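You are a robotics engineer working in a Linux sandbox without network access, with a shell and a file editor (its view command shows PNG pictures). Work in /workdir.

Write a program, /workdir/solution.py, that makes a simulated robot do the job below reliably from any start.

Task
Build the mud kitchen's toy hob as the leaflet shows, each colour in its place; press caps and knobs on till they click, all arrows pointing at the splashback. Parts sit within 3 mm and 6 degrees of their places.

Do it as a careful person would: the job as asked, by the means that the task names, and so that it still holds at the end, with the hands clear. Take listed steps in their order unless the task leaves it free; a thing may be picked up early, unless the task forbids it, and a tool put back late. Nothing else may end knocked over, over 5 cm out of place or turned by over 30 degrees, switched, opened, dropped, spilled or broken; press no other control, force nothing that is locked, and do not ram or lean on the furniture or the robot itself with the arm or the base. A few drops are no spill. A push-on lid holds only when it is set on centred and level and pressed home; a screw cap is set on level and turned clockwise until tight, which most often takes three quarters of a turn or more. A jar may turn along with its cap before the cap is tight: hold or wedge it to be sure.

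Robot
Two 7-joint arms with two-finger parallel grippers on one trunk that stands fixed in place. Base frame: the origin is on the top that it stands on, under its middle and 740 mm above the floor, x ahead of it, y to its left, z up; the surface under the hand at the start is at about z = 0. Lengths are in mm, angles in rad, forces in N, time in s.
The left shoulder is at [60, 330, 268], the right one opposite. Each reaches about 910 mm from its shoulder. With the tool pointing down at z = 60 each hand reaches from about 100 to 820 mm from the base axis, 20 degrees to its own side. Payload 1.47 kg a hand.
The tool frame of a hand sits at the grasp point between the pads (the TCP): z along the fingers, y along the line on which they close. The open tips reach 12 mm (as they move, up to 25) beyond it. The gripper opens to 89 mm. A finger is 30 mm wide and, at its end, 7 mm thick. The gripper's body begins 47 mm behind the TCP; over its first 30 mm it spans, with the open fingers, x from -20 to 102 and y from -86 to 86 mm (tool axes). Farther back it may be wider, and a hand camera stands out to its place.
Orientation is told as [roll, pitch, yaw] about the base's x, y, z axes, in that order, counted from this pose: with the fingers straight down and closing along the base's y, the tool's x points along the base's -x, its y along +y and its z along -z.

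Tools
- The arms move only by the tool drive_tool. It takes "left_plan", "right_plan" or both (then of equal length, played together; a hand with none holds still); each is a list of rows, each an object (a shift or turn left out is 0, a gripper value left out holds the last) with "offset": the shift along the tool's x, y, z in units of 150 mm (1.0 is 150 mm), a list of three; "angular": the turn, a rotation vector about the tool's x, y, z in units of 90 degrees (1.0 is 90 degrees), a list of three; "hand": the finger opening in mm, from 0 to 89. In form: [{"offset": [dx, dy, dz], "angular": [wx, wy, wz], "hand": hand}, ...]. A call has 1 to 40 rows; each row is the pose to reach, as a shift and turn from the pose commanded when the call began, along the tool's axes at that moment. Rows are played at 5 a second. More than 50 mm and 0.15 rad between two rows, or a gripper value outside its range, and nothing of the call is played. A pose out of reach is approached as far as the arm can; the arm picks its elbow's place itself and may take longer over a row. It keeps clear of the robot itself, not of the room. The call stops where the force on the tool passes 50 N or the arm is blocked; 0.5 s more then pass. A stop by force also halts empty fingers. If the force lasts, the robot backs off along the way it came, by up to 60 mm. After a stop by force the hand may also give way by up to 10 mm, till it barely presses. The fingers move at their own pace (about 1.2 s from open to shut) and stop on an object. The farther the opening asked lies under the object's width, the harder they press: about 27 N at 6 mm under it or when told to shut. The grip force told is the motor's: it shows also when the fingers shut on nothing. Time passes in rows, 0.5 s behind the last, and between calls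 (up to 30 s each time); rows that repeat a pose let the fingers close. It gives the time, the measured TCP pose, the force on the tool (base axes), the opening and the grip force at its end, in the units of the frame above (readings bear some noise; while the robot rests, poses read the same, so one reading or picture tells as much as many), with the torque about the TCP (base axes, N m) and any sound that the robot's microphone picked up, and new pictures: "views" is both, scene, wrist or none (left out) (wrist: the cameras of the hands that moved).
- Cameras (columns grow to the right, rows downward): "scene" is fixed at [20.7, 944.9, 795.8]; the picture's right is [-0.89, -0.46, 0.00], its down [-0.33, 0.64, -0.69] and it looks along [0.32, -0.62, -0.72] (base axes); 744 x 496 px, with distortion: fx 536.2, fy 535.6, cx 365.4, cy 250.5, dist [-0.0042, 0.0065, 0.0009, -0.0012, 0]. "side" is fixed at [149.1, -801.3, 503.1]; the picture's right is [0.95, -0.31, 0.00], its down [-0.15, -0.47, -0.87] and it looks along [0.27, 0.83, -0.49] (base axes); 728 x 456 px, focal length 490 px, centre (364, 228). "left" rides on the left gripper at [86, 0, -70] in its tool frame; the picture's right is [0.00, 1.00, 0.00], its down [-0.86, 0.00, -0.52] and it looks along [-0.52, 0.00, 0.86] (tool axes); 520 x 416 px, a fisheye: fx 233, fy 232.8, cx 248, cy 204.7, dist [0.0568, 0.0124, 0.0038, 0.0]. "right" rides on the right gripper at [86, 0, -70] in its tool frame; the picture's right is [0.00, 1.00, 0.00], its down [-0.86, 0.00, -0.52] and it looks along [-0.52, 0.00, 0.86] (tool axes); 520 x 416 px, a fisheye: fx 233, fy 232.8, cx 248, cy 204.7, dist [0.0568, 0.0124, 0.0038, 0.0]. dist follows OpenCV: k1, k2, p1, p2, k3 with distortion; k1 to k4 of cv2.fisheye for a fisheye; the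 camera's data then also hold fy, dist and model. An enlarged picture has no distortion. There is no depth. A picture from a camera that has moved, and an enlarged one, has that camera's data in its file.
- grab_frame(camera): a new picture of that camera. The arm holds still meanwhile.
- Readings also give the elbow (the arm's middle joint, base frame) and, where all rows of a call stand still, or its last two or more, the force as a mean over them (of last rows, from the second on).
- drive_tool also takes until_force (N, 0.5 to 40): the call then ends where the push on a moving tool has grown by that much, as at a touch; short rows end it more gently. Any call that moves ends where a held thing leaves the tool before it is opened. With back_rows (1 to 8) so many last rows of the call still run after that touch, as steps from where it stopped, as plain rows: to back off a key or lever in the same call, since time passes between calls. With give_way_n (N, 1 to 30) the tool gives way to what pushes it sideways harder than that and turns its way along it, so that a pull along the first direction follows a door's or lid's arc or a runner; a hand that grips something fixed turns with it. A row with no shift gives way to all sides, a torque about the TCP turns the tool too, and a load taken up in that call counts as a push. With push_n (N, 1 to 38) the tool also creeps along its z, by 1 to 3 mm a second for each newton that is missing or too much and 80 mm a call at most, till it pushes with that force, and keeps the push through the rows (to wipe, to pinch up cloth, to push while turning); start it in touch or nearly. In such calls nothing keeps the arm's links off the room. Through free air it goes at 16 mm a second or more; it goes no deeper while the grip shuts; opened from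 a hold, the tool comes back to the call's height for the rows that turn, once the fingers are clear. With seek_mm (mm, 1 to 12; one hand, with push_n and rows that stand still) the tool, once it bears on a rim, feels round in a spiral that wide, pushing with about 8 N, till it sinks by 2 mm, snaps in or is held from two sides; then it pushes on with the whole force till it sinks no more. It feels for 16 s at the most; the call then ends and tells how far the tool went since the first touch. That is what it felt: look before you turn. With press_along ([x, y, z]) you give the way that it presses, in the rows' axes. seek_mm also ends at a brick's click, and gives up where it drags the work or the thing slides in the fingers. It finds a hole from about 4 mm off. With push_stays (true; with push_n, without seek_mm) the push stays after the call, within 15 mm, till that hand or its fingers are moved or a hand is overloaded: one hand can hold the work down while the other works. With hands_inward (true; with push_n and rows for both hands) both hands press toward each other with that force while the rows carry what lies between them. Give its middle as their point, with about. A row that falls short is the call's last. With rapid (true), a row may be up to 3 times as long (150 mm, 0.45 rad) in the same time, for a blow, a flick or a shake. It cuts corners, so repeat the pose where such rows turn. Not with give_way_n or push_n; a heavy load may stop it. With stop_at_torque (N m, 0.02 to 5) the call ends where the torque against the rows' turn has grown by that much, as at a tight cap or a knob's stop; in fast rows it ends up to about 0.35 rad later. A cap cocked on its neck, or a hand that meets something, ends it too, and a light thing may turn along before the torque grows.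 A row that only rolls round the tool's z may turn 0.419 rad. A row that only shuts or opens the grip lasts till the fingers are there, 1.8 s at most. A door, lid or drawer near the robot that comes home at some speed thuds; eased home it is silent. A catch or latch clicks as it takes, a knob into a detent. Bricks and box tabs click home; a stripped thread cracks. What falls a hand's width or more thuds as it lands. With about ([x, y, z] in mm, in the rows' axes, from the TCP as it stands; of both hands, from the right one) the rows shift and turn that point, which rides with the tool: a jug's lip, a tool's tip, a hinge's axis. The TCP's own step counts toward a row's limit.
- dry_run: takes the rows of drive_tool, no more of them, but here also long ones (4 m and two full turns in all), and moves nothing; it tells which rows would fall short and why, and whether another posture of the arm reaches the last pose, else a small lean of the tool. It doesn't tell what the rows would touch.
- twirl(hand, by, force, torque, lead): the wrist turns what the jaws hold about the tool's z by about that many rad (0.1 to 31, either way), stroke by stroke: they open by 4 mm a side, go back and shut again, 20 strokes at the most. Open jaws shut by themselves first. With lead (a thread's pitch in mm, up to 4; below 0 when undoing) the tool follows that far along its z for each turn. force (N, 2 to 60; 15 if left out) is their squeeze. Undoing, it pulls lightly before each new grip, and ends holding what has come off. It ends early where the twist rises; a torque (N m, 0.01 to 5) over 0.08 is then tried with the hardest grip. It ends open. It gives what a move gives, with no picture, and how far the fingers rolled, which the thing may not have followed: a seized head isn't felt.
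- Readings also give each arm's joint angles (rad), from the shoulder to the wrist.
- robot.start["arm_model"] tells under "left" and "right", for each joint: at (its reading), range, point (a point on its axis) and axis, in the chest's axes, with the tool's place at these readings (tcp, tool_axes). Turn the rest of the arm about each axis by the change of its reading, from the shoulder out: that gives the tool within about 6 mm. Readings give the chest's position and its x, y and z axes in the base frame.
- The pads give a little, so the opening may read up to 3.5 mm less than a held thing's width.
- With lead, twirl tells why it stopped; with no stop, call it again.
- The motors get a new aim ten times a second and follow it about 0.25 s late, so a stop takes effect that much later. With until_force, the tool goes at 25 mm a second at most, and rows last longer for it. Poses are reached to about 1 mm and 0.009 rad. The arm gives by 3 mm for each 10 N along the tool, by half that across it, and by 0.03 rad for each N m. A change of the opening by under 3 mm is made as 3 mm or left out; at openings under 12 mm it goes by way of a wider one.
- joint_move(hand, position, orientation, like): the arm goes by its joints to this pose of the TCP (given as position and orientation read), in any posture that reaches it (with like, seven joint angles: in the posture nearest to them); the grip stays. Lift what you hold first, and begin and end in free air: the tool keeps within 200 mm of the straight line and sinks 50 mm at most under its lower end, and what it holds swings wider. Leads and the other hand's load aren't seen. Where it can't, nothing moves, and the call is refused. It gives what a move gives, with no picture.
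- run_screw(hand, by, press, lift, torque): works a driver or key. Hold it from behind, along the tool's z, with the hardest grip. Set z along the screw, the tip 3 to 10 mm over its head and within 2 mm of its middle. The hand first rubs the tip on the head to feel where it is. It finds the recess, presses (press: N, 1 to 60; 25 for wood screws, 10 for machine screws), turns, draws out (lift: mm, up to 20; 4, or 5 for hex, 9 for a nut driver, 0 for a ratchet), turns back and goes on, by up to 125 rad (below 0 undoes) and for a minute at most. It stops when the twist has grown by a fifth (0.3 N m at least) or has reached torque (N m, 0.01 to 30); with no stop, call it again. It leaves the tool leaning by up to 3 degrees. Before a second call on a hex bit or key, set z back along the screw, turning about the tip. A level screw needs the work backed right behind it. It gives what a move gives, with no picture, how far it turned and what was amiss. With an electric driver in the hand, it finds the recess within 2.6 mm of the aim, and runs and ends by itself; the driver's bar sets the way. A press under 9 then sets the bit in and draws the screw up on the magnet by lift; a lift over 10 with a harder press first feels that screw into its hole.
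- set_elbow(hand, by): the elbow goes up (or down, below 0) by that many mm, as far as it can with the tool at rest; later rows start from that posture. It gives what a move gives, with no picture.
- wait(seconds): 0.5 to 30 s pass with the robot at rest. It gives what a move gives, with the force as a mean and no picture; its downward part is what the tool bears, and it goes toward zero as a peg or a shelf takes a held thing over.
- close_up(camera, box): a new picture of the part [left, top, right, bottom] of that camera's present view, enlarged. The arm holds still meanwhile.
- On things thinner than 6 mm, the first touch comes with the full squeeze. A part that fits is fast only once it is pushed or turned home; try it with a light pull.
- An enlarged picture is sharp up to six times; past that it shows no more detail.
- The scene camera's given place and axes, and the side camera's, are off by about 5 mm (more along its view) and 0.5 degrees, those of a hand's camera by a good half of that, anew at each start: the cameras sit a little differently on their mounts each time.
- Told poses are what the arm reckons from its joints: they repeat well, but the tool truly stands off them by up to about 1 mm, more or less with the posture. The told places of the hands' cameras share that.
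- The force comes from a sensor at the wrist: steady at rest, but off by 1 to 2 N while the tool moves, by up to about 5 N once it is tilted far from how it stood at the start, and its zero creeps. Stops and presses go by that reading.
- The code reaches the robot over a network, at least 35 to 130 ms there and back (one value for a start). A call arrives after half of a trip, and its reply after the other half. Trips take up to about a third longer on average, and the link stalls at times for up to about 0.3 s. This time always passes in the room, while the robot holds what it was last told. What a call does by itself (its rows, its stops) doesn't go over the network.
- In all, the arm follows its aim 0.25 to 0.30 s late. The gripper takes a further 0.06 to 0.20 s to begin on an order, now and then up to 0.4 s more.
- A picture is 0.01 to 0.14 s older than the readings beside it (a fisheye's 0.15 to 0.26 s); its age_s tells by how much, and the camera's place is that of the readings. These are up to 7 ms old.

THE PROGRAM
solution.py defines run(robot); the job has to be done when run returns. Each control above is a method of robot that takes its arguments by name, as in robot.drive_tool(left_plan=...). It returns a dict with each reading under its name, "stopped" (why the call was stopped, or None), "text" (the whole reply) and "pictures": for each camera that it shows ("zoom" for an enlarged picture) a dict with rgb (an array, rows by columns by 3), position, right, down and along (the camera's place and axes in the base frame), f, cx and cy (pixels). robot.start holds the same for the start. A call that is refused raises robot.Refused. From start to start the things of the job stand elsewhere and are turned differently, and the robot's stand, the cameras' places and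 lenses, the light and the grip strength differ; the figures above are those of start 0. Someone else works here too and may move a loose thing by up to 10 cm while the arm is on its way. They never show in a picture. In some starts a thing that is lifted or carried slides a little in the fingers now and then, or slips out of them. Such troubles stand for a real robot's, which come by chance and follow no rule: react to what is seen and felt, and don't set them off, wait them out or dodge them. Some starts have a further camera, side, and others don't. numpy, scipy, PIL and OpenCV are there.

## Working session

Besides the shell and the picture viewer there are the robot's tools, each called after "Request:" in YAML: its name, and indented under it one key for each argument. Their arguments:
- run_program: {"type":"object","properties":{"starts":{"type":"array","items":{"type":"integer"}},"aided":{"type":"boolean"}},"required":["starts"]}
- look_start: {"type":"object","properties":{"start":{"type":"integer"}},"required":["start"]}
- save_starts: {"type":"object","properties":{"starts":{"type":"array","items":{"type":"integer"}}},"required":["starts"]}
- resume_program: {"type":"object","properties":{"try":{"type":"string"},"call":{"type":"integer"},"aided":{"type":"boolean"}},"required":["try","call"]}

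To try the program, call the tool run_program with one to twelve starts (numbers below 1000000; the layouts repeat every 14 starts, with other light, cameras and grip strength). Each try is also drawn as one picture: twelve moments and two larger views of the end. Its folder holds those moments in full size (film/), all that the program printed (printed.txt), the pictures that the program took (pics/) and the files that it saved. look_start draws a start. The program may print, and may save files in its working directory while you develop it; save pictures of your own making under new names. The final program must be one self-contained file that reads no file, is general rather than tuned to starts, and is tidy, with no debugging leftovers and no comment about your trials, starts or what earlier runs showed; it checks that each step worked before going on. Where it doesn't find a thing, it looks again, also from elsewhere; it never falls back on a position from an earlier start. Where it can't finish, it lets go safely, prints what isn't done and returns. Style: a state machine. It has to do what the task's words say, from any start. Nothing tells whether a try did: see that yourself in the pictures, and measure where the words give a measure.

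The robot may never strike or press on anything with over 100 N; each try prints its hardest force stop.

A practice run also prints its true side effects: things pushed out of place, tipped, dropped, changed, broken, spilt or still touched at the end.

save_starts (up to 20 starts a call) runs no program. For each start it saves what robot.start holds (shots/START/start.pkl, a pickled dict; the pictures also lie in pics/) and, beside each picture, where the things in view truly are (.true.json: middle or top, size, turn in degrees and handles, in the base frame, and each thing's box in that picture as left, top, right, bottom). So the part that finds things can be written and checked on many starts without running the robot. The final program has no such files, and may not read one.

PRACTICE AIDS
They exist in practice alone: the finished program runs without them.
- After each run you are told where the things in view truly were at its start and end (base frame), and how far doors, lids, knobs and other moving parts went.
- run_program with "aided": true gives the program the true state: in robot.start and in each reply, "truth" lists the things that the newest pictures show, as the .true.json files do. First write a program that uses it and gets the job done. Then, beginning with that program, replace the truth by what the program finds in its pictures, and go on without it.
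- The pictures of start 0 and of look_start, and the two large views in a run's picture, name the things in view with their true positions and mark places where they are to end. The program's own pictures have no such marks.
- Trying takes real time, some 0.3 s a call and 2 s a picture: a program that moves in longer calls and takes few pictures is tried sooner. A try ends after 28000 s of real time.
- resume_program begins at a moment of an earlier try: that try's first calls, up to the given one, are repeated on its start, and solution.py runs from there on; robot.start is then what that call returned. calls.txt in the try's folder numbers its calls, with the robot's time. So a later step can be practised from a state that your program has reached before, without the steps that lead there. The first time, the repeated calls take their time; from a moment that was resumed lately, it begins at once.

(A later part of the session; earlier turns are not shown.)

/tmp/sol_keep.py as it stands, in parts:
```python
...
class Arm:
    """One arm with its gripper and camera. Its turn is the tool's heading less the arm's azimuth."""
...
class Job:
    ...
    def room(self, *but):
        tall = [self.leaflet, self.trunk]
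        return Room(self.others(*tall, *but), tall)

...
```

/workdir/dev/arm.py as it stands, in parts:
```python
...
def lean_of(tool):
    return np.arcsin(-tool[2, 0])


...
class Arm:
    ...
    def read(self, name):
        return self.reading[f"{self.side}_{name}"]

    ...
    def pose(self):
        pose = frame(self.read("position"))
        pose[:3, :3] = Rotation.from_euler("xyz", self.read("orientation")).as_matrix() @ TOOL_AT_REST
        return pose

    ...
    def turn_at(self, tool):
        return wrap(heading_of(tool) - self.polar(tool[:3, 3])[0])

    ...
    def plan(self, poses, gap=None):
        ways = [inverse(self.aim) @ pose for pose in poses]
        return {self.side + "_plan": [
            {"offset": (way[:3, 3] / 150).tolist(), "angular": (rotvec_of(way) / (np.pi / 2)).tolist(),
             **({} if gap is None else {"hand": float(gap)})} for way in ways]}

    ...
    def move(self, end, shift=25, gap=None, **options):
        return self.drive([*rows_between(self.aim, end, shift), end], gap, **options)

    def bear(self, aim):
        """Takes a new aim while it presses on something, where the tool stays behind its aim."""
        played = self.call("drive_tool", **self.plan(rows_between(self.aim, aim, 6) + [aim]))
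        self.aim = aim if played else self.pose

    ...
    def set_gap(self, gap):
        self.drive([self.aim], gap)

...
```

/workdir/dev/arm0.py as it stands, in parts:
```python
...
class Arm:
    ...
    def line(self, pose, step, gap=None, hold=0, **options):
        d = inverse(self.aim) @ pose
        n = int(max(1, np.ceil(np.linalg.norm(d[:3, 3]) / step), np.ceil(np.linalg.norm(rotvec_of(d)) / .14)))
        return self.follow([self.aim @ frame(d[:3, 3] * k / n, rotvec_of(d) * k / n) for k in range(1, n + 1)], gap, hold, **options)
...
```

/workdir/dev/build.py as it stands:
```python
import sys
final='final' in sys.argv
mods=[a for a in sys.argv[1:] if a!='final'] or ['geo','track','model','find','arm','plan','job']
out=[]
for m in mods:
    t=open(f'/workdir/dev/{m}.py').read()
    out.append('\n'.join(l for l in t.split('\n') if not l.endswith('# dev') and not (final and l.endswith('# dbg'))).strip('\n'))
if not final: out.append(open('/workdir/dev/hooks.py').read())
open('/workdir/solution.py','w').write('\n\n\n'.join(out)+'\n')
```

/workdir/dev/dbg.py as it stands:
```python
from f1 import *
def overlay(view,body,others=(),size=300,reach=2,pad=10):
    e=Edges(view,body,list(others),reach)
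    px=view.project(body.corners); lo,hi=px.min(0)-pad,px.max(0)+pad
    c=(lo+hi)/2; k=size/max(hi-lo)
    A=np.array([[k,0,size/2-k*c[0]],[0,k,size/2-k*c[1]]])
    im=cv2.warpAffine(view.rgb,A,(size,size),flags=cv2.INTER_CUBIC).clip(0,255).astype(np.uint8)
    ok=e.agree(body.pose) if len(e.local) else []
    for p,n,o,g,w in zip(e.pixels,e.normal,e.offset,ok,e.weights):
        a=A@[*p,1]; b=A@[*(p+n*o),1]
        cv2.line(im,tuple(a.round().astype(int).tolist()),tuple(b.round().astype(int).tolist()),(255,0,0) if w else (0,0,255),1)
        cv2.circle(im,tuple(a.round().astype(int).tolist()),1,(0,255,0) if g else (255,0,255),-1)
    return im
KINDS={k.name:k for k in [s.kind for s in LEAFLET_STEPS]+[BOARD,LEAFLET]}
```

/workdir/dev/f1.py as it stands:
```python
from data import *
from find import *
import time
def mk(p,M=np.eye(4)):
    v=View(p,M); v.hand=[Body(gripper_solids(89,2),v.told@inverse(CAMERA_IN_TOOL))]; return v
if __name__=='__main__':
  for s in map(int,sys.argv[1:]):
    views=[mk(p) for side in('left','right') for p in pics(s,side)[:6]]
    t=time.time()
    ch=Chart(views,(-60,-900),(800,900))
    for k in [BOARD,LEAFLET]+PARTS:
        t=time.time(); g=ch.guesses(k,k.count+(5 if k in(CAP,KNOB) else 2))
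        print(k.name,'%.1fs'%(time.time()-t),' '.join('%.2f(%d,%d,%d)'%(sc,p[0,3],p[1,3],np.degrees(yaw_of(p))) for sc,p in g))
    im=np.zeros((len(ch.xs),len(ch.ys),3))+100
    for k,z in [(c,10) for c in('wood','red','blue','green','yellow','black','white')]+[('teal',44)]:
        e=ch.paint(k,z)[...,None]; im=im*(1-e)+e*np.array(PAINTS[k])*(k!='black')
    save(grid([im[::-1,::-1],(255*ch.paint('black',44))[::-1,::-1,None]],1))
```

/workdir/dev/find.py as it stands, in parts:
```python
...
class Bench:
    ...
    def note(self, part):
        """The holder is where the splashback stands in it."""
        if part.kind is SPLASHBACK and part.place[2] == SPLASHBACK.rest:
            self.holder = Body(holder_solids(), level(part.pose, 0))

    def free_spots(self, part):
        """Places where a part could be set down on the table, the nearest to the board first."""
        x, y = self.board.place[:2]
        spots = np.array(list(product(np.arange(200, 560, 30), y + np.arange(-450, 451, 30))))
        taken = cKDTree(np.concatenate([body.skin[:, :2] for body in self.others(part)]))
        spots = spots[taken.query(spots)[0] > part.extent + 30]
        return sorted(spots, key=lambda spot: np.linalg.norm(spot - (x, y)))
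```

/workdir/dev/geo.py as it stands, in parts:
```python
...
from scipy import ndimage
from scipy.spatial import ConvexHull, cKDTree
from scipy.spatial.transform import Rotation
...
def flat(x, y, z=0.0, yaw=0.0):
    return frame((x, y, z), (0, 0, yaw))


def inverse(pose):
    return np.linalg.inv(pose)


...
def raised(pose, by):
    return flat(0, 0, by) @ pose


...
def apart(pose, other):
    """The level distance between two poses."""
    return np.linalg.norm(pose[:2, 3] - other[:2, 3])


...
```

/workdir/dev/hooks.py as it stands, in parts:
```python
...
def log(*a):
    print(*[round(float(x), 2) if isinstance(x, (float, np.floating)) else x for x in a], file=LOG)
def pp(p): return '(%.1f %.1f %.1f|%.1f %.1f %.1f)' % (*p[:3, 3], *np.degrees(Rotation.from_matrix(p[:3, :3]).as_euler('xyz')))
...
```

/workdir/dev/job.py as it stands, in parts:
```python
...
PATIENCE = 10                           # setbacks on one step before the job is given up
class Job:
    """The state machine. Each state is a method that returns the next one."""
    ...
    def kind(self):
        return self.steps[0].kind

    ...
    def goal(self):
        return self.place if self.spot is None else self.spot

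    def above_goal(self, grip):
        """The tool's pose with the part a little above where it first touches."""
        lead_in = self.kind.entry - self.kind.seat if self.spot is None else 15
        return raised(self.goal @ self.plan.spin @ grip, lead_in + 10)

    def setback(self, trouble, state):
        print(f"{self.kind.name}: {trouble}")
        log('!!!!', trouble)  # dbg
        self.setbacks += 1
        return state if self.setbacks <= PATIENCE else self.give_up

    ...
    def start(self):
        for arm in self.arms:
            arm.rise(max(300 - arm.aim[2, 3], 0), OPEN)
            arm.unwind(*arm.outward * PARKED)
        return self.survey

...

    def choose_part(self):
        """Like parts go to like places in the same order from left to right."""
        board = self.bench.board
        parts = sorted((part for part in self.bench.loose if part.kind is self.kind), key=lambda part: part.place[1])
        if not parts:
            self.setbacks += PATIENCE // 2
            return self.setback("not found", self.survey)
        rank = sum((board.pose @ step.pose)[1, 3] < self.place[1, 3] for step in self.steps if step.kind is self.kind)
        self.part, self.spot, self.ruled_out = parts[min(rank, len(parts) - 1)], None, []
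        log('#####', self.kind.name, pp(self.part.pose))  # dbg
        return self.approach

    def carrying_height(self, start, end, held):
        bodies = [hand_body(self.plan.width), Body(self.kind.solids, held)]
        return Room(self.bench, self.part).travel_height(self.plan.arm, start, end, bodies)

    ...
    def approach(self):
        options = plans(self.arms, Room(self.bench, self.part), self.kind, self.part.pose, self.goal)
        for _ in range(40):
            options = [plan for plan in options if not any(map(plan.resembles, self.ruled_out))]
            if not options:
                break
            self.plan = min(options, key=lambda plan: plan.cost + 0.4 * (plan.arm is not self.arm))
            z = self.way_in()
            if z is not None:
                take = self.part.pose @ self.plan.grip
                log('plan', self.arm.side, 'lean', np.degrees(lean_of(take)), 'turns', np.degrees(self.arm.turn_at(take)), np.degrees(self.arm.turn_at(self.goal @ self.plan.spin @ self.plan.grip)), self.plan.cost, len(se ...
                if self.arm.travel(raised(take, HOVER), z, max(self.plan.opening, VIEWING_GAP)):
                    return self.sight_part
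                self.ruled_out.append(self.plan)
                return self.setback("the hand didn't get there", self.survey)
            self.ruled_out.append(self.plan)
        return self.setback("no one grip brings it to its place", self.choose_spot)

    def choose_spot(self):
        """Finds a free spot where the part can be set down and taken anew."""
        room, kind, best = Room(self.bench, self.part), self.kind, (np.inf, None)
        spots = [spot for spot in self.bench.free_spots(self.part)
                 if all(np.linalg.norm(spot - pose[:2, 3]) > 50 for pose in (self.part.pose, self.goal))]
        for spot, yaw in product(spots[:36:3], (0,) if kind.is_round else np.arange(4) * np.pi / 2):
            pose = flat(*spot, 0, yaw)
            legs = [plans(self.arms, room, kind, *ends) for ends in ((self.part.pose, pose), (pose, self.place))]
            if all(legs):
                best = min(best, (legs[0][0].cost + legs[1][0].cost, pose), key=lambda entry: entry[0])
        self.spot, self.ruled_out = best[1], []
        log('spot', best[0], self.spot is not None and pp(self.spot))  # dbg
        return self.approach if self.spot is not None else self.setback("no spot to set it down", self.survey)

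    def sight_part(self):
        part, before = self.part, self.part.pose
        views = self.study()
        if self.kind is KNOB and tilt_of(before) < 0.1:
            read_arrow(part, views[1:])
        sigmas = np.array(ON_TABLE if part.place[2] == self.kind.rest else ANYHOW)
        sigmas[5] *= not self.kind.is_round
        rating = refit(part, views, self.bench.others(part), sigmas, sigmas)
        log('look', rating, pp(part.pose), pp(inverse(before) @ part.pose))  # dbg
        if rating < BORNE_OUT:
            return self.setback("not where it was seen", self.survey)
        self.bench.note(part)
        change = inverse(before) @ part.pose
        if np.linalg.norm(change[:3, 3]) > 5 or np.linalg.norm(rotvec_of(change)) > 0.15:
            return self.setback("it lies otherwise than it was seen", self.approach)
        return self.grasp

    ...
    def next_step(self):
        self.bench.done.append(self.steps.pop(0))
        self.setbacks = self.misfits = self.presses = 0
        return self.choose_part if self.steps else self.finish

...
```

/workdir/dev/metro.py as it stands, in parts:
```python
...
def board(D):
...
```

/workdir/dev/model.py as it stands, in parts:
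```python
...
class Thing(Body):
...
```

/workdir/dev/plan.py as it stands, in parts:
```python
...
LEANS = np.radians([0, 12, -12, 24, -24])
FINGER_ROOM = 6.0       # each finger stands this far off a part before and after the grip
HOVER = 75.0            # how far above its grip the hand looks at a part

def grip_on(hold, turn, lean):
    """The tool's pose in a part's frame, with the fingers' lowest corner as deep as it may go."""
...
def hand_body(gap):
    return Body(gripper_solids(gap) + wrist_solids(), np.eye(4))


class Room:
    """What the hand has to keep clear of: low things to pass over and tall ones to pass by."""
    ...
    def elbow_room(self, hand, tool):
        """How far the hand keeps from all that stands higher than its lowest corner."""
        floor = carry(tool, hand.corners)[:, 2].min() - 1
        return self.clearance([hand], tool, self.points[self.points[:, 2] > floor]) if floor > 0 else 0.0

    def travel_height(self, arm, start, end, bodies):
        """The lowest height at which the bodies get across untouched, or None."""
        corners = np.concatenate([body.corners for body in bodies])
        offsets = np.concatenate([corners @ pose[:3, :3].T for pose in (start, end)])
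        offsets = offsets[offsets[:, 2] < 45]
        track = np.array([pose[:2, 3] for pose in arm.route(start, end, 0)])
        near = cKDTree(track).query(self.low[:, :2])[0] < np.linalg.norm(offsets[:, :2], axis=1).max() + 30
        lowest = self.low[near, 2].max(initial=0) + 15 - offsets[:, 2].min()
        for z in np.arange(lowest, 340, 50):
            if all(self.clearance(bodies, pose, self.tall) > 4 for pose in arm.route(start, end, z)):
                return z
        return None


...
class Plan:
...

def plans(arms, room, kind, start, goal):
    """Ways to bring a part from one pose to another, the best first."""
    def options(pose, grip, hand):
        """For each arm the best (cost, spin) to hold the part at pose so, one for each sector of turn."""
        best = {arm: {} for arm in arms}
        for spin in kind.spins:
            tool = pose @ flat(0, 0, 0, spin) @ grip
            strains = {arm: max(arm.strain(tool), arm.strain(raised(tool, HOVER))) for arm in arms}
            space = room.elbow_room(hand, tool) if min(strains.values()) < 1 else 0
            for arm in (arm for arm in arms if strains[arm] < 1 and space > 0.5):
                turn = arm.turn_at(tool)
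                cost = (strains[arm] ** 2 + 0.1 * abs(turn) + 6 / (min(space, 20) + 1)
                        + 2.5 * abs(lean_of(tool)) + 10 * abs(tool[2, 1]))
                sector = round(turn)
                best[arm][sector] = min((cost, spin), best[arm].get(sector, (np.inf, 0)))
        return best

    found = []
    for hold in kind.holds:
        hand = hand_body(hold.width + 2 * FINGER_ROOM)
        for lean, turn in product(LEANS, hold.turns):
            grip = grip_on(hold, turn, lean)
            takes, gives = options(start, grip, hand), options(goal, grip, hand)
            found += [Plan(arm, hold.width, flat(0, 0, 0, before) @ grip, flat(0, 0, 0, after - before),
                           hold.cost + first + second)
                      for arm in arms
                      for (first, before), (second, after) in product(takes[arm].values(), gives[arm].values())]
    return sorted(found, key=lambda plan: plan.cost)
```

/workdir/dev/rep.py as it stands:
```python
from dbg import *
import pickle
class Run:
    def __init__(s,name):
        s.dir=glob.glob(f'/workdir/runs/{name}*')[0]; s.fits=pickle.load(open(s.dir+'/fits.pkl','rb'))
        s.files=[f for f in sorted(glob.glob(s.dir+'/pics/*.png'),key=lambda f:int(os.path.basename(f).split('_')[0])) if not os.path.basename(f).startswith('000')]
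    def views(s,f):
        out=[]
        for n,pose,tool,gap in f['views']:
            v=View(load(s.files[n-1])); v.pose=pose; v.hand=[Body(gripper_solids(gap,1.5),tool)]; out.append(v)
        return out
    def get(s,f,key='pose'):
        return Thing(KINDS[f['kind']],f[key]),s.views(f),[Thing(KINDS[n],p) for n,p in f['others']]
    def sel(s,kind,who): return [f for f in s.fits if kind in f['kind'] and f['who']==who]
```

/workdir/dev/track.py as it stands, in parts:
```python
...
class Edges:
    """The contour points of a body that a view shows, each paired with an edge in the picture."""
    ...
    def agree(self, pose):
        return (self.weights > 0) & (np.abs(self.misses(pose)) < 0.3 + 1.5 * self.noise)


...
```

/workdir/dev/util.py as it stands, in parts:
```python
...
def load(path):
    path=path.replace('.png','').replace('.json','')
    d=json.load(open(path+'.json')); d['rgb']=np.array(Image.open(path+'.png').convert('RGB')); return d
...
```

```bash
cd /workdir/dev && python3 - <<'E'
t=open('plan.py').read()
a=t.index('def plans(')
t=t[:a]+'''class Grips:
    """All the ways in which the arms could hold a part at one pose."""

    def __init__(self, arms, room, kind, pose):
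        self.ways = []
        for hold in kind.holds:
            hand = hand_body(hold.width + 2 * FINGER_ROOM)
            for lean, turn in product(LEANS, hold.turns):
                grip = grip_on(hold, turn, lean)
                tools = {spin: pose @ flat(0, 0, 0, spin) @ grip for spin in kind.spins}
                self.ways += [(arm, hold, grip, self.best_spins(arm, room, hand, tools)) for arm in arms]

    @staticmethod
    def best_spins(arm, room, hand, tools):
        """The best (cost, spin) in each sector of the wrist's turn."""
        best = {}
        for spin, tool in tools.items():
            strain = max(arm.strain(tool), arm.strain(raised(tool, HOVER)))
            space = room.elbow_room(hand, tool) if strain < 1 else 0
            if space > 0.5:
                turn = arm.turn_at(tool)
                cost = (strain ** 2 + 0.1 * abs(turn) + 6 / (min(space, 20) + 1)
                        + 2.5 * abs(lean_of(tool)) + 10 * abs(tool[2, 1]))
                best[round(turn)] = min((cost, spin), best.get(round(turn), (np.inf, 0)))
        return list(best.values())

    def plans_to(self, goal):
        return [Plan(arm, hold.width, flat(0, 0, 0, before) @ grip, flat(0, 0, 0, after - before),
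                     hold.cost + first + second)
                for (arm, hold, grip, takes), (*_, gives) in zip(self.ways, goal.ways)
                for (first, before), (second, after) in product(takes, gives)]

    def cost_to(self, goal):
        return min((plan.cost for plan in self.plans_to(goal)), default=NO_WAY)
'''
t=t.replace("HOVER = 75.0 ","NO_WAY = 100.0          # the cost of a move for which there is no plan\nHOVER = 75.0 ")
t=t.replace('np.arange(lowest, 340, 50)','np.arange(lowest, 300, 40)')
open('plan.py','w').write(t)
t=open('geo.py').read()
t=t.replace('from scipy.spatial import','from scipy.optimize import linear_sum_assignment\nfrom scipy.spatial import',1)
open('geo.py','w').write(t)
t=open('job.py').read()
a,b=t.index('    def choose_part'),t.index('    def carrying_height')
t=t[:a]+'''    def grips(self, pose, part=None):
        return Grips(self.arms, Room(self.bench, part), self.kind, pose)

    def choose_part(self):
        """Shares out like parts among their places so that all are easy to bring there."""
        parts = [part for part in self.bench.loose if part.kind is self.kind]
        if not parts:
            self.setbacks += PATIENCE // 2
            return self.setback("not found", self.survey)
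        self.part, self.spot, self.ruled_out = parts[0], None, []
        if len(parts) > 1:
            takes = [self.grips(part.pose, part) for part in parts]
            places = [self.bench.board.pose @ step.pose for step in self.steps if step.kind is self.kind]
            costs = [[take.cost_to(give) + apart(part.pose, place) / 1000 for take, part in zip(takes, parts)]
                     for place in places[:len(parts)] for give in [self.grips(place)]]
            self.part = parts[linear_sum_assignment(costs)[1][0]]
        log('#####', self.kind.name, pp(self.part.pose))  # dbg
        return self.approach

'''+t[b:]
t=t.replace("options = plans(self.arms, Room(self.bench, self.part), self.kind, self.part.pose, self.goal)","options = self.grips(self.part.pose, self.part).plans_to(self.grips(self.goal, self.part))")
a,b=t.index('    def choose_spot'),t.index('    def sight_part')
t=t[:a]+'''    def choose_spot(self):
        """Finds a free spot where the part can be set down and taken anew."""
        part = self.part
        take, give = self.grips(part.pose, part), self.grips(self.place, part)
        spots = [spot for spot in self.bench.free_spots(part)
                 if all(np.linalg.norm(spot - pose[:2, 3]) > 50 for pose in (part.pose, self.goal))]
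        poses = [flat(*spot, 0, yaw) for spot in spots[:36:3]
                 for yaw in ((0,) if self.kind.is_round else np.arange(4) * np.pi / 2)]
        costs = [take.cost_to(between) + between.cost_to(give) for pose in poses for between in [self.grips(pose, part)]]
        if min(costs, default=NO_WAY) >= NO_WAY:
            return self.setback("no spot to set it down", self.survey)
        self.spot, self.ruled_out = poses[np.argmin(costs)], []
        log('spot', min(costs), pp(self.spot))  # dbg
        return self.approach

'''+t[b:]
open('job.py','w').write(t)
E
cat > p1.py <<'E'
from dbg import *
import job
from job import *
import pickle,time,find
np.set_printoptions(legacy="1.25")
job.log=find.log=lambda *a:None; job.pp=find.pp=lambda p:''
class R: pass
def world(s):
    r=R(); r.start=pickle.load(open(f'/workdir/shots/{s}/start.pkl','rb'))
    J=Job(r); b=J.bench
    th=[Thing(KINDS[n],p) for n,p in pickle.load(open(f'/tmp/found{s}.pkl','rb'))]
    b.board,b.leaflet,b.loose=th[0],th[1],th[2:]
    for t in b.loose: b.note(t)
    return J
if __name__=='__main__':
  for s in map(int,sys.argv[1:]):
    J=world(s); t0=time.time(); out=[]; B=J.bench
    while J.steps:
        J.choose_part(); part=J.part
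        P=sorted(J.grips(part.pose,part).plans_to(J.grips(J.goal,part)),key=lambda p:p.cost); z=None
        for k,p in enumerate(P[:30]):
            J.plan=p; z=J.carrying_height(part.pose@p.grip,J.above_goal(p.grip),inverse(p.grip))
            if z: break
        if not z or p.cost>2.5 or k: out.append('%s:%s'%(J.kind.name[-8:],'NONE%s'%part.place[:2].round() if not z else '%s%d/%.1f/%d%s'%(p.arm.side[0],round(np.degrees(lean_of(p.grip))),p.cost,z,'*'*k)))
        B.loose.remove(part); J.next_step()
    print(s,'%.0fs'%(time.time()-t0),' '.join(out))
E
python3 p1.py 5 13 11; cd ..; python3 dev/build.py
```

```text
5 52s lue ring:l24/2.8/110 lashback:r-12/2.8/155 w collar:l12/2.5/116 knob:l24/5.8/136
13 51s cap:l24/3.1/112 lashback:l-12/3.3/155 d collar:l24/3.3/117 knob:l12/3.5/137
11 53s 
```

Request:
run_program:
  starts: [201]

```text
start 201: the program ran to its end; ended at 1197 s after 806 calls; force stops 0; side effects: none; picture: runs/013_start201/film.png
truly, at the start (base frame, mm): toy hob board middle [356.0, 208.0, 33.0], turned -91.0 degrees; red burner ring middle [475.0, -20.0, 7.0], turned 93.0 degrees; blue burner ring middle [146.0, 235.0, 7.0], turned -99.0 degrees; yellow burner ring middle [409.0, 440.0, 7.0], turned -78.0 degrees; green burner ring middle [134.0, 85.0, 7.0], turned 97.0 degrees; black pan support middle [413.0, 580.0, 24.0], turned -88.0 degrees; black pan support middle [496.0, -154.0, 24.0], turned -73.0 degrees; white knob panel middle [220.0, 721.0, 6.0], turned 7.0 degrees; red knob collar middle [136.0, -21.0, 4.0], turned -91.0 degrees; blue knob collar middle [100.0, 621.0, 4.0], turned 180.0 degrees; yellow knob collar middle [43.0, 471.0, 4.0], turned -112.0 degrees; green knob collar middle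 [181.0, -191.0, 4.0], turned 53.0 degrees; teal splashback middle [379.0, -292.0, 41.0], turned -6.0 degrees; black burner cap middle [229.0, 446.0, 7.0], turned 54.0 degrees; black burner cap middle [248.0, -24.0, 7.0], turned -41.0 degrees; black burner cap middle [403.0, -9.0, 7.0], turned -24.0 degrees
truly, at the end (base frame, mm): toy hob board middle [357.0, 210.0, 33.0], turned -92.0 degrees; red burner ring middle [328.0, 289.0, 41.0], turned 126.0 degrees; blue burner ring middle [421.0, 287.0, 41.0], turned -29.0 degrees; yellow burner ring middle [415.0, 131.0, 41.0], turned 134.0 degrees; green burner ring middle [324.0, 133.0, 41.0], turned 153.0 degrees; black pan support middle [375.0, 288.0, 49.0], turned 88.0 degrees; black pan support middle [370.0, 132.0, 49.0], turned -92.0 degrees; white knob panel middle [244.0, 214.0, 40.0], turned -92.0 degrees; red knob collar middle [248.0, 322.0, 50.0], turned -63.0 degrees; blue knob collar middle [245.0, 250.0, 50.0], turned 92.0 degrees; yellow knob collar middle [243.0, 178.0, 50.0], turned 129.0 degrees; green knob collar middle [241.0, 106.0, 50.0], turned 3.0 degrees; teal splashback middle [486.0, 207.0, 55.0], turned 88.0 degrees; black burner cap middle [328.0, 289.0, 56.0], turned 10.0 degrees; black burner cap middle [323.0, 133.0, 54.0], turned -25.0 degrees; black burner cap middle [416.0, 131.0, 56.0], turned 4.0 degrees
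yellow ring: it slipped out of the fingers
knob panel: it doesn't go down
knob panel: it doesn't sit true
knob panel: it doesn't go down
knob: it doesn't go down
knob: it doesn't go down
knob: it doesn't go down
knob: it doesn't go down
knob: it doesn't go down
knob: it doesn't go down
knob: it doesn't go down
knob: it doesn't go down
knob: it doesn't go down
knob: it doesn't go down
knob: it doesn't go down
Not done: a knob isn't on; a knob isn't on; a knob isn't on; a knob isn't on.
```

```bash
cd /workdir; L=runs/013_start201/log.txt; tail -1 $L | cut -c1-80; grep -n -E "^(#####|pressed|!!!!|calib|find board|mount)" $L | cut -c1-90 | sed 's/ 0.0|0.0 0.0//' | head -70; grep -n -B6 -A1 "slipped" $L | cut -c1-230
```

```text
   #806 t1197/1516 joint l n0  [-10.0, 723.9, 279.7] F [0.2, 0.2, -0.5] g 60.0 0
23:find board [0.27, 0.28, 0.3, 0.64] (352.0 207.4 -1.3)
28:calibration [0.99, 0.98, 0.98, 0.98]
29:mount right (-0.9 -0.7 -3.7|0.1 0.1 -0.0) (356.8 207.2 -1.3)
39:calibration [1.0, 0.96, 1.0, 0.9]
40:mount left (-0.2 -3.3 -0.4|0.1 0.5 0.3) (354.8 207.8 -1.2)
62:##### red ring (474.8 -20.6 4.5)
95:##### blue ring (145.6 235.4 -0.5)
126:##### yellow ring (407.6 438.7 -6.8)
141:!!!! it slipped out of the fingers
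162:find board [0.24, 0.29, 0.31, 0.66] (355.2 207.0 -1.4)
182:##### yellow ring (410.9 398.9 -12.7)
216:##### green ring (133.8 86.2 -13.2)
247:##### cap (228.2 446.0 1.5)
280:pressed True [-0.4 -0.1  1.2] 0.0
289:##### cap (319.7 467.5 7.7)
327:pressed True [-6.1  2.2 16.5] -1.1
336:##### cap (403.5 -9.3 -8.8)
372:pressed True [-0.3  0.1  0.4] 0.0
381:##### cap (248.1 -23.2 9.9)
416:pressed True [-6.9  2.5 17.5] -1.0
425:##### pan support (411.3 580.5 91.5)
457:##### pan support (496.5 -154.7 106.5)
493:##### splashback (379.4 -292.1 6.0|0.0 0.0 173.4)
524:##### knob panel (218.8 720.1 7.0)
571:!!!! it doesn't go down
605:!!!! it doesn't sit true
648:!!!! it doesn't go down
678:##### red collar (136.1 -19.7 -0.0)
709:##### blue collar (98.7 621.3 6.2)
740:##### yellow collar (42.1 470.5 -2.6)
771:##### green collar (180.7 -190.5 -2.1)
807:##### knob (155.3 384.5 -28.1)
856:!!!! it doesn't go down
889:!!!! it doesn't go down
922:!!!! it doesn't go down
974:!!!! it doesn't go down
1007:!!!! it doesn't go down
1040:!!!! it doesn't go down
1090:!!!! it doesn't go down
1123:!!!! it doesn't go down
1156:!!!! it doesn't go down
1206:!!!! it doesn't go down
1239:!!!! it doesn't go down
135-   #99 t166/139 drive l n11 {'until_force': 8} [407.4, 439.7, 24.0] F [0.0, 0.1, 0.2] g 69.6 0.1 J [-0.43  0.11 -0.15]  
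136-   #100 t167/140 drive l n1  [407.5, 439.8, 24.0] F [0.1, 0.0, 0.2] g 57.9 20.3 J [-0.42  0.12 -0.17]  
137-== bring
138-   #101 t169/141 drive l n5  [407.4, 440.9, 39.3] F [0.0, 0.2, -0.2] g 57.9 7.8 J [-0.44  0.06 -0.12]  
139-   #102 t171/143 drive l n14  [410.5, 295.2, 95.8] F [0.0, 0.2, 0.0] g 47.7 0.1 J [-0.23 -0.06 -0.  ] stopped in row 8 (left hand): the held thing left the tool; the commanded p {'stopped in row 8 (left hand)': 'the held thing
140-== lose_part
141:!!!! it slipped out of the fingers
142-== survey
```

```bash
cd /workdir && L=runs/013_start201/log.txt; sed -n '262,288p;312,335p' $L | grep -v "^==" | sed 's/ J \[.*\] / /; s/stopped in row.*hand)/STOP/' | cut -c1-170; echo; sed -n '545,677p' $L | grep -E "^(in hand|board|touch|check|look|plan|!!)" | cut -c1-100
```

```text
in hand 0.92 (-0.4 -0.7 -0.3|0.0 0.1 -0.0)
board 0.88 (354.6 207.6 -0.2|-0.0 0.0 -1.1)
   #187 t305/276 drive l n3  [326.8, 287.2, 87.7] F [-0.1, 0.1, -0.3] g 37.5 20.0  
   #188 t307/280 drive l n10 {'until_force': 5} [326.7, 286.2, 75.7] F [0.0, -0.2, 1.0] g 37.5 20.2 STOP': "the force on the tool changed by as much as was asked; the com
touch 1.46 (0.3 -0.2 1.5|-0.2 -0.1 0.0)
   #189 t308/281 drive l n1  [326.6, 286.2, 75.6] F [0.1, -0.1, 0.0] g 50.1 0.0  
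   #190 t310/282 drive l n4  [326.6, 286.9, 100.7] F [-0.1, -0.1, -0.2] g 50.1 0.1  
   #191 t311/283 drive l n3  [326.6, 286.7, 140.3] F [-0.1, 0.1, -0.1] g 60.0 0.2  
board 0.94 (354.6 207.5 -0.3|-0.0 0.0 -1.2)
check 0.92 (-0.2 -0.1 1.1|-0.7 1.3 -39.9)
   #194 t312/285 drive l n1  [326.7, 286.7, 140.1] F [-0.1, 0.1, -0.2] g 0.0 17.6  
   #195 t314/286 drive l n5  [325.3, 286.4, 94.4] F [-0.2, 0.1, -0.2] g 0.0 18.1  
   #196 t316/288 drive l n8 {'until_force': 4} [325.0, 286.0, 86.8] F [-0.6, 0.0, 1.0] g 0.0 16.0 STOP': "the force on the tool changed by as much as was asked; the comma
pressed True [-0.4 -0.1  1.2] 0.0
   #197 t317/289 drive l n3  [324.8, 286.0, 96.9] F [0.1, 0.1, -0.1] g 0.0 18.2  
   #198 t318/290 drive l n3  [326.4, 286.4, 140.5] F [0.0, -0.1, -0.1] g 0.0 18.0  
   #199 t320/291 drive l n1  [326.6, 286.3, 140.6] F [-0.1, -0.1, 0.0] g 60.3 0.1  
board 0.96 (354.8 207.5 -0.1|-0.0 -0.1 -1.2)
check 0.93 (-0.3 -0.1 1.1|-0.7 1.4 -39.9)
   #217 t347/326 drive l n8 {'until_force': 5} [418.1, 285.0, 71.6] F [-0.4, -0.1, 0.6] g 37.5 18.3 STOP': "the force on the tool changed by as much as was asked; the com
touch 2.26 (-0.7 -0.3 2.3|-0.4 0.0 0.4)
   #218 t348/327 drive l n1  [418.1, 285.1, 71.5] F [0.1, 0.1, 0.0] g 49.5 0.0  
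   #219 t350/328 drive l n4  [418.4, 285.0, 96.5] F [0.0, 0.1, -0.3] g 49.5 0.1  
   #220 t351/329 drive l n3  [418.2, 284.8, 136.8] F [0.0, 0.2, -0.1] g 59.7 0.0  
board 0.94 (354.6 207.7 -0.6|0.0 0.1 -1.2)
check 0.93 (-0.4 0.1 1.3|-0.3 0.8 -39.5)
   #223 t353/331 drive l n1  [418.2, 284.8, 136.5] F [0.0, 0.1, -0.2] g 0.0 16.5  
   #224 t354/332 drive l n5  [417.1, 284.4, 94.5] F [0.0, 0.1, 0.0] g 0.0 16.5  
   #225 t356/334 drive l n9 {'until_force': 4} [417.5, 284.5, 86.7] F [-0.1, 0.1, 0.3] g 0.0 16.2 STOP': "the force on the tool changed by as much as was asked; the comma
   #226 t357/336 drive l n2  [418.3, 284.1, 86.7] F [-3.3, 0.7, 8.5] g 0.0 15.9  
   #227 t358/339 drive l n2  [418.1, 284.1, 85.6] F [-6.1, 2.3, 16.5] g 0.0 16.5  {'heard': 'snap'}
pressed True [-6.1  2.2 16.5] -1.1
   #228 t360/340 drive l n5  [417.6, 284.2, 96.5] F [-0.2, 0.1, -0.2] g 0.0 15.9  
   #229 t361/341 drive l n3  [418.0, 284.4, 136.7] F [0.0, 0.1, -0.1] g 0.0 16.4  
   #230 t362/342 drive l n1  [417.9, 284.4, 136.5] F [-0.1, 0.1, -0.1] g 59.7 0.1  
board 0.92 (354.9 207.8 -0.1|0.0 0.0 -1.2)
check 0.97 (-0.7 -0.1 -0.3|-0.5 1.2 -39.6)

board 0.76 (355.2 209.1 0.2|-0.2 -0.0 -1.5)
touch 19.88 (0.7 0.9 19.9|-0.1 -0.0 0.1)
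touch 20.48 (-0.3 0.1 20.5|0.0 0.1 -0.4)
touch 20.78 (-0.3 -0.1 20.8|0.0 0.0 0.2)
touch 19.38 (0.5 0.3 19.4|0.0 0.0 0.1)
touch 17.98 (0.8 -1.4 18.0|0.0 0.2 0.1)
touch 19.78 (-0.7 0.6 19.8|-0.1 -0.2 -0.2)
touch 18.78 (-0.1 0.5 18.8|-0.0 -0.1 0.1)
touch 18.68 (0.1 -0.4 18.7|-0.0 -0.1 -0.3)
!!!! it doesn't go down
in hand 0.83 (-0.1 0.0 0.2|-0.1 0.2 -0.1)
board 0.6 (355.4 209.8 -0.1|-0.1 -0.0 -1.8)
touch 20.64 (0.4 0.6 20.6|0.0 0.0 -0.1)
touch 20.64 (-0.1 0.2 20.6|0.0 0.0 -0.1)
touch 21.24 (-0.7 0.3 21.2|0.1 -0.1 0.4)
touch 16.04 (1.2 -0.9 16.0|-0.3 0.1 -0.1)
touch 14.04 (0.8 -1.0 14.1|0.1 -0.4 0.1)
touch 1.34 (-1.1 -0.0 1.3|-0.1 0.5 -0.3)
board 0.84 (355.3 210.0 -0.2|0.2 -0.1 -1.8)
check 0.7 (1.3 -0.9 3.7|-0.3 -1.2 -179.9)
!!!! it doesn't sit true
plan left lean -1.18 turns -59.65 -59.25 2.5 0
look 0.72 (243.5 215.6 37.6|1.7 -1.6 -91.9) (-0.8 0.2 0.4|1.9 -0.4 -0.3)
in hand 0.78 (1.2 -1.3 -3.0|-0.3 1.8 -0.0)
board 0.68 (356.8 210.9 -0.1|0.0 -0.0 -2.2)
touch 19.34 (0.7 -0.3 19.3|-0.2 -0.0 0.4)
touch 20.84 (-0.6 0.0 20.8|0.1 -0.0 -0.1)
touch 21.34 (-0.8 0.3 21.3|0.1 -0.1 -0.0)
touch 20.14 (0.6 0.5 20.1|0.1 0.1 -0.0)
touch 19.24 (0.8 -1.3 19.3|-0.3 -0.1 -0.0)
touch 20.44 (-0.2 0.9 20.4|-0.2 0.2 0.4)
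touch 20.34 (-0.0 -0.2 20.3|0.2 -0.1 -0.0)
touch 20.44 (0.3 -0.0 20.4|0.1 0.1 -0.4)
!!!! it doesn't go down
in hand 0.8 (-0.2 -0.0 0.1|-0.2 0.3 0.0)
board 0.7 (356.0 211.1 -0.1|-0.0 -0.0 -2.0)
touch 19.75 (0.0 0.1 19.7|0.1 0.1 0.1)
touch 18.65 (0.7 0.1 18.6|0.1 0.1 0.2)
touch 21.55 (-1.5 0.3 21.6|-0.3 -0.3 -0.3)
touch 0.35 (0.6 -0.4 0.3|0.2 0.2 0.2)
board 0.84 (355.4 209.9 0.1|0.1 -0.1 -1.9)
check 0.65 (1.7 -0.5 1.9|-0.0 -0.8 -179.7)
```

```bash
cd /workdir && L=runs/013_start201/log.txt; sed -n '807,1010p' $L | grep -E "^(in hand|board|touch|check|look|plan|!!)" | cut -c1-100 | head -42; sed -n '824,842p' $L | grep -v "^==" | sed 's/ J \[.*\] / /; s/stopped in row.*hand)/STOP/' | cut -c1-150
```

```text
plan left lean 24.0 turns 2.0 59.18 8.79 3
look 0.96 (156.4 385.1 0.0|0.0 0.0 -27.3) (0.7 1.0 0.0|0.0 0.0 0.8)
in hand 0.94 (-2.6 1.2 -0.5|0.2 1.1 0.1)
board 0.81 (355.4 210.1 -0.6|0.0 0.2 -2.0)
touch 11.31 (0.0 0.0 11.3|-0.0 -0.1 0.3)
touch 11.41 (0.4 0.2 11.4|0.1 -0.1 -0.2)
touch 11.41 (1.6 0.3 11.4|0.1 -0.1 -0.2)
touch 10.31 (-1.4 -0.8 10.3|-0.0 -0.1 0.3)
touch 11.21 (-0.5 1.3 11.2|0.1 -0.0 -0.3)
touch 10.01 (-0.1 -0.9 10.0|0.1 0.0 0.2)
touch 10.71 (0.2 -0.5 10.8|-0.4 0.2 3.4)
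touch 11.11 (0.2 0.9 11.1|0.4 -0.1 -3.5)
!!!! it doesn't go down
in hand 0.94 (-0.0 0.5 0.1|0.1 0.6 0.1)
board 0.85 (355.5 210.5 0.2|-0.1 0.0 -1.9)
touch 10.99 (0.2 0.1 11.0|-0.2 -0.1 -0.0)
touch 10.79 (0.4 0.3 10.8|0.1 0.3 -0.0)
touch 10.69 (1.9 -0.1 10.7|-0.1 -0.1 -0.0)
touch 9.99 (-2.4 -0.5 10.0|-0.1 -0.1 -0.0)
touch 10.79 (-0.2 2.3 10.8|0.4 0.2 -0.1)
touch 8.19 (-0.8 -1.8 8.2|-0.2 -0.1 0.4)
touch 10.69 (0.8 -0.4 10.7|0.2 -0.1 5.6)
touch 10.49 (-0.2 0.7 10.5|-0.3 0.0 -5.7)
!!!! it doesn't go down
in hand 0.95 (-0.5 -0.3 -0.1|0.2 1.6 0.2)
board 0.75 (355.3 210.1 -1.2|-0.0 0.2 -2.0)
touch 11.13 (-0.0 -0.7 11.1|-0.1 0.1 0.1)
touch 11.63 (0.2 0.4 11.6|0.4 -0.1 -0.4)
touch 11.73 (3.0 0.5 11.7|-0.1 0.1 0.1)
touch 11.13 (-2.6 -1.0 11.1|-0.2 -0.1 0.2)
touch 11.63 (-0.9 3.1 11.6|0.2 -0.2 0.1)
touch 10.43 (0.0 -2.8 10.4|0.2 -0.2 0.1)
touch 11.33 (0.5 0.0 11.4|-0.1 0.3 7.9)
touch 11.43 (0.2 0.2 11.4|-0.1 0.1 -8.1)
!!!! it doesn't go down
plan left lean 23.88 turns 2.84 59.33 8.8 2
look 0.98 (157.9 385.8 0.5|-1.7 0.9 -24.7) (1.1 1.6 1.5|-1.8 0.9 2.6)
in hand 0.95 (-1.9 0.9 -0.9|0.2 -0.8 0.1)
board 0.79 (355.6 210.5 0.2|-0.1 0.0 -1.9)
touch 11.37 (-0.2 -0.2 11.4|0.2 0.2 -0.2)
touch 11.07 (0.5 0.7 11.1|-0.0 -0.3 0.4)
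touch 11.17 (2.7 -0.1 11.2|-0.1 -0.2 -0.1)
   #531 t823/829 drive l n5  [160.7, 388.0, 46.5] F [1.3, -0.2, 1.0] g 31.5 20.7  
   #532 t826/832 drive l n15  [250.6, 326.7, 118.8] F [1.3, 0.1, 0.9] g 31.5 21.0  
   #533 t828/833 drive l n4 {'until_force': 8} [250.6, 327.0, 107.6] F [1.1, 0.1, 1.2] g 31.5 21.0  
in hand 0.94 (-2.6 1.2 -0.5|0.2 1.1 0.1)
board 0.81 (355.4 210.1 -0.6|0.0 0.2 -2.0)
   #536 t829/835 drive l n3  [250.4, 328.0, 101.5] F [1.1, 0.1, 1.1] g 31.5 20.5  
   #537 t831/838 drive l n11 {'until_force': 5} [250.4, 327.8, 97.3] F [1.0, 0.1, 1.6] g 31.5 20.5 STOP': "the force on the tool changed by as much as
touch 11.31 (0.0 0.0 11.3|-0.0 -0.1 0.3)
   #538 t832/840 drive l n2  [250.9, 327.8, 99.5] F [1.0, 0.0, 0.9] g 31.5 20.7  
   #539 t833/843 drive l n10 {'until_force': 5} [250.8, 327.9, 97.4] F [1.3, 0.4, 1.4] g 31.5 20.3 STOP': "the force on the tool changed by as much as
touch 11.41 (0.4 0.2 11.4|0.1 -0.1 -0.2)
   #540 t834/845 drive l n2  [251.6, 327.6, 99.3] F [1.0, 0.1, 1.0] g 31.5 20.9  
   #541 t835/848 drive l n10 {'until_force': 5} [252.0, 327.9, 97.4] F [1.1, 0.1, 1.4] g 31.5 20.8 STOP': "the force on the tool changed by as much as
touch 11.41 (1.6 0.3 11.4|0.1 -0.1 -0.2)
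   #542 t836/850 drive l n2  [248.9, 327.6, 99.7] F [1.1, 0.0, 0.7] g 31.5 20.4  
   #543 t838/853 drive l n10 {'until_force': 5} [248.9, 327.0, 96.3] F [1.1, -0.4, 1.2] g 31.5 20.4 STOP': "the force on the tool changed by as much a
```

```bash
cd /workdir && L=runs/013_start201/log.txt; grep -n "heard" $L | sed 's/ J \[.*\] / /' | cut -c1-60,250-420; cd dev; python3 - <<'E'
from rep import *
R=Run('013'); ims=[]
i=[k for k,f in enumerate(R.fits) if f['kind']=='knob' and f['who']=='line_up'][0]
b,vs,o=R.get(R.fits[i]); B,_,ob=R.get(R.fits[i+1]); print(R.fits[i+1]['kind'],R.fits[i+1]['who'])
def ov(v,bodies,k=1):
    im=cv2.resize(v.rgb,None,fx=k,fy=k).clip(0,255).astype(np.uint8)
    for b,o in bodies:
        e=Edges(v,b,o,2); ok=e.agree(b.pose)
        for p,n,f,g,w in zip(e.pixels,e.normal,e.offset,ok,e.weights):
            a=((p+.5)*k-.5).round().astype(int).tolist(); c=((p+n*f+.5)*k-.5).round().astype(int).tolist()
            cv2.line(im,a,c,(255,0,0) if w else (0,0,255)); cv2.circle(im,a,1,(0,255,0) if g else (255,0,255),-1)
    return im
cv2.imwrite('/workdir/pics/a.png',np.hstack([ov(vs[0],[(b,o),(B,ob)],1.25),ov(vs[1],[(b,o),(B,ob)])])[...,::-1])
E
```

```text
279:   #196 t316/288 drive l n8 {'until_force': 4} [325.0, 2l changed by as much as was asked; the commanded pose now lies on the row's line, as far along as the tool got"}
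326:   #227 t358/339 drive l n2  [418.1, 284.1, 85.6] F [-6.
371:   #256 t397/380 drive l n9 {'until_force': 4} [414.3, 1l changed by as much as was asked; the commanded pose now lies on the row's line, as far along as the tool got"}
415:   #285 t432/421 drive l n2  [322.8, 129.5, 85.7] F [-6.
board sight_place
```

View /workdir/pics/a.png

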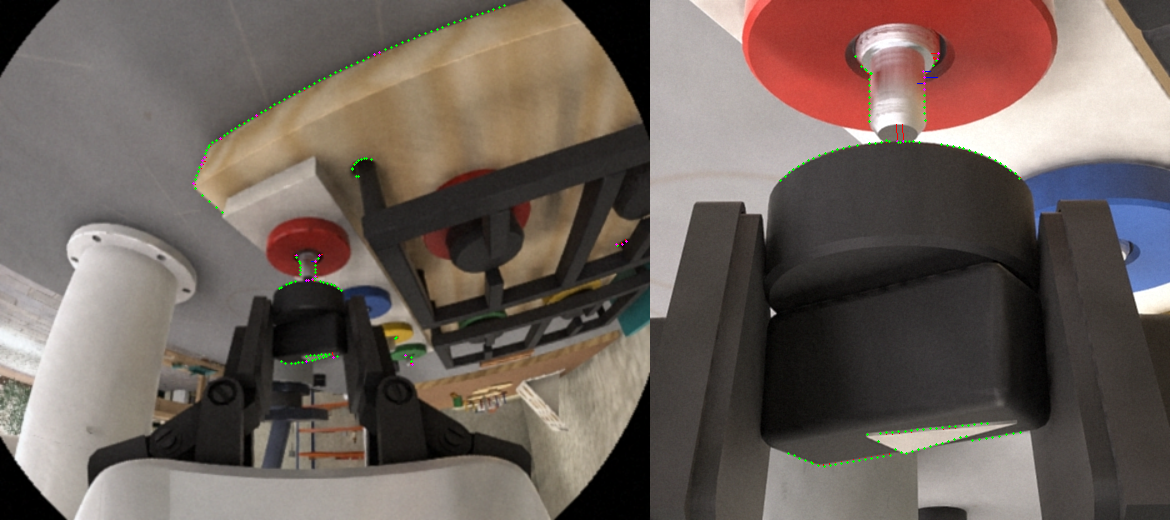

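```bash
cd /workdir && L=runs/013_start201/log.txt; sed -n '279p;371p' $L | cut -c140-300; grep -n -E "^(touch|check)" $L | sed -n '9,20p'; sed -n '186,200p' runs/013_start201/calls.txt | cut -c1-200
```

```text
eft hand): the force on the tool changed by as much as w {'heard': 'snap', 'stopped in row 6 (left hand)': "the force on the tool changed by as much as was asked
eft hand): the force on the tool changed by as much as w {'heard': 'snap', 'stopped in row 6 (left hand)': "the force on the tool changed by as much as was asked
268:touch 1.46 (0.3 -0.2 1.5|-0.2 -0.1 0.0)
275:check 0.92 (-0.2 -0.1 1.1|-0.7 1.3 -39.9)
286:check 0.93 (-0.3 -0.1 1.1|-0.7 1.4 -39.9)
310:touch 7.06 (0.4 0.1 7.1|0.1 0.1 -0.1)
313:touch 2.26 (-0.7 -0.3 2.3|-0.4 0.0 0.4)
320:check 0.93 (-0.4 0.1 1.3|-0.3 0.8 -39.5)
333:check 0.97 (-0.7 -0.1 -0.3|-0.5 1.2 -39.6)
357:touch 6.63 (0.0 -0.1 6.6|-0.0 -0.3 0.0)
360:touch 1.53 (-0.0 0.0 1.5|-0.1 0.3 0.0)
367:check 0.97 (-0.6 0.2 0.7|0.5 0.3 20.0)
378:check 0.95 (-0.1 -0.1 1.0|0.6 0.3 20.0)
402:touch 1.23 (-0.2 0.1 1.2|-0.3 0.0 -0.1)
186 303.4 s close_up
187 304.7 s drive_tool
188 306.9 s drive_tool
189 308.1 s drive_tool
190 309.5 s drive_tool
191 310.7 s drive_tool
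192 310.7 s grab_frame
193 310.8 s close_up
194 312.5 s drive_tool
195 314.1 s drive_tool
196 315.9 s drive_tool
197 317.1 s drive_tool
198 318.2 s drive_tool
199 319.8 s drive_tool
200 319.9 s grab_frame
```

```bash
cd /workdir && cat > dev/e4.py <<'E'
def run(robot):
    a=Arm(robot,'left'); top=a.aim
    def at(x,y,z):
        p=top.copy(); p[:3,3]=x,y,z; return p
    def truth():
        r=robot.grab_frame(camera='left'); log('TRUTH',[(t['name'][-5:],t['centre']) for t in r.get('truth',[]) if 'cap' in t['name'] and t['centre'][2]>30])
    def pull():
        a.move(at(326.7,286.4,100),12,50); a.move(at(326.7,286.4,75.6),5); a.set_gap(28)
        for k in range(4): a.bear(raised(a.aim,1.2))
        a.set_gap(50); a.move(top); truth()
    truth(); pull()
    a.set_gap(0); a.move(at(325.3,286.4,94),12); a.move(at(325.3,286.4,80),1,until_force=2.5); t=a.aim
    for k in range(8): a.bear(raised(a.aim,-3))
    a.bear(raised(t,6)); a.move(at(325.3,286.4,80),1,until_force=2.5); a.move(top); a.set_gap(60); truth(); pull()
E
python3 dev/build.py geo track model find arm e4
```

```text
(no output)
```

Request:
resume_program:
  try: "013_start201"
  call: 199
  aided: true

```text
start 201: the program ran to its end; ended at 365 s after 37 calls; force stops 1, the hardest at 54 N; side effects: none; picture: runs/014_start201/film.png
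truly, at the start (base frame, mm): toy hob board middle [356.0, 208.0, 33.0], turned -91.0 degrees; red burner ring middle [475.0, -20.0, 7.0], turned 93.0 degrees; blue burner ring middle [146.0, 235.0, 7.0], turned -99.0 degrees; yellow burner ring middle [409.0, 440.0, 7.0], turned -78.0 degrees; green burner ring middle [134.0, 85.0, 7.0], turned 97.0 degrees; black pan support middle [413.0, 580.0, 24.0], turned -88.0 degrees; black pan support middle [496.0, -154.0, 24.0], turned -73.0 degrees; white knob panel middle [220.0, 721.0, 6.0], turned 7.0 degrees; red knob collar middle [136.0, -21.0, 4.0], turned -91.0 degrees; blue knob collar middle [100.0, 621.0, 4.0], turned 180.0 degrees; yellow knob collar middle [43.0, 471.0, 4.0], turned -112.0 degrees; green knob collar middle [181.0, -191.0, 4.0], turned 53.0 degrees; teal splashback middle [379.0, -292.0, 41.0], turned -6.0 degrees; black burner cap middle [229.0, 446.0, 7.0], turned 54.0 degrees; black burner cap middle [248.0, -24.0, 7.0], turned -41.0 degrees; black burner cap middle [403.0, -9.0, 7.0], turned -24.0 degrees
truly, at the end (base frame, mm): toy hob board middle [356.0, 208.0, 33.0], turned -91.0 degrees; red burner ring middle [327.0, 286.0, 41.0], turned 126.0 degrees; blue burner ring middle [420.0, 284.0, 41.0], turned -28.0 degrees; yellow burner ring middle [416.0, 128.0, 41.0], turned 134.0 degrees; green burner ring middle [324.0, 130.0, 41.0], turned 153.0 degrees; black pan support middle [413.0, 580.0, 24.0], turned -88.0 degrees; black pan support middle [496.0, -154.0, 24.0], turned -73.0 degrees; white knob panel middle [220.0, 721.0, 6.0], turned 7.0 degrees; red knob collar middle [136.0, -21.0, 4.0], turned -91.0 degrees; blue knob collar middle [100.0, 621.0, 4.0], turned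 180.0 degrees; yellow knob collar middle [43.0, 471.0, 4.0], turned -112.0 degrees; green knob collar middle [181.0, -191.0, 4.0], turned 53.0 degrees; teal splashback middle [379.0, -292.0, 41.0], turned -6.0 degrees; black burner cap middle [327.0, 286.0, 56.0], turned 10.0 degrees; black burner cap middle [248.0, -24.0, 7.0], turned -41.0 degrees; black burner cap middle [403.0, -9.0, 7.0], turned -24.0 degrees
```

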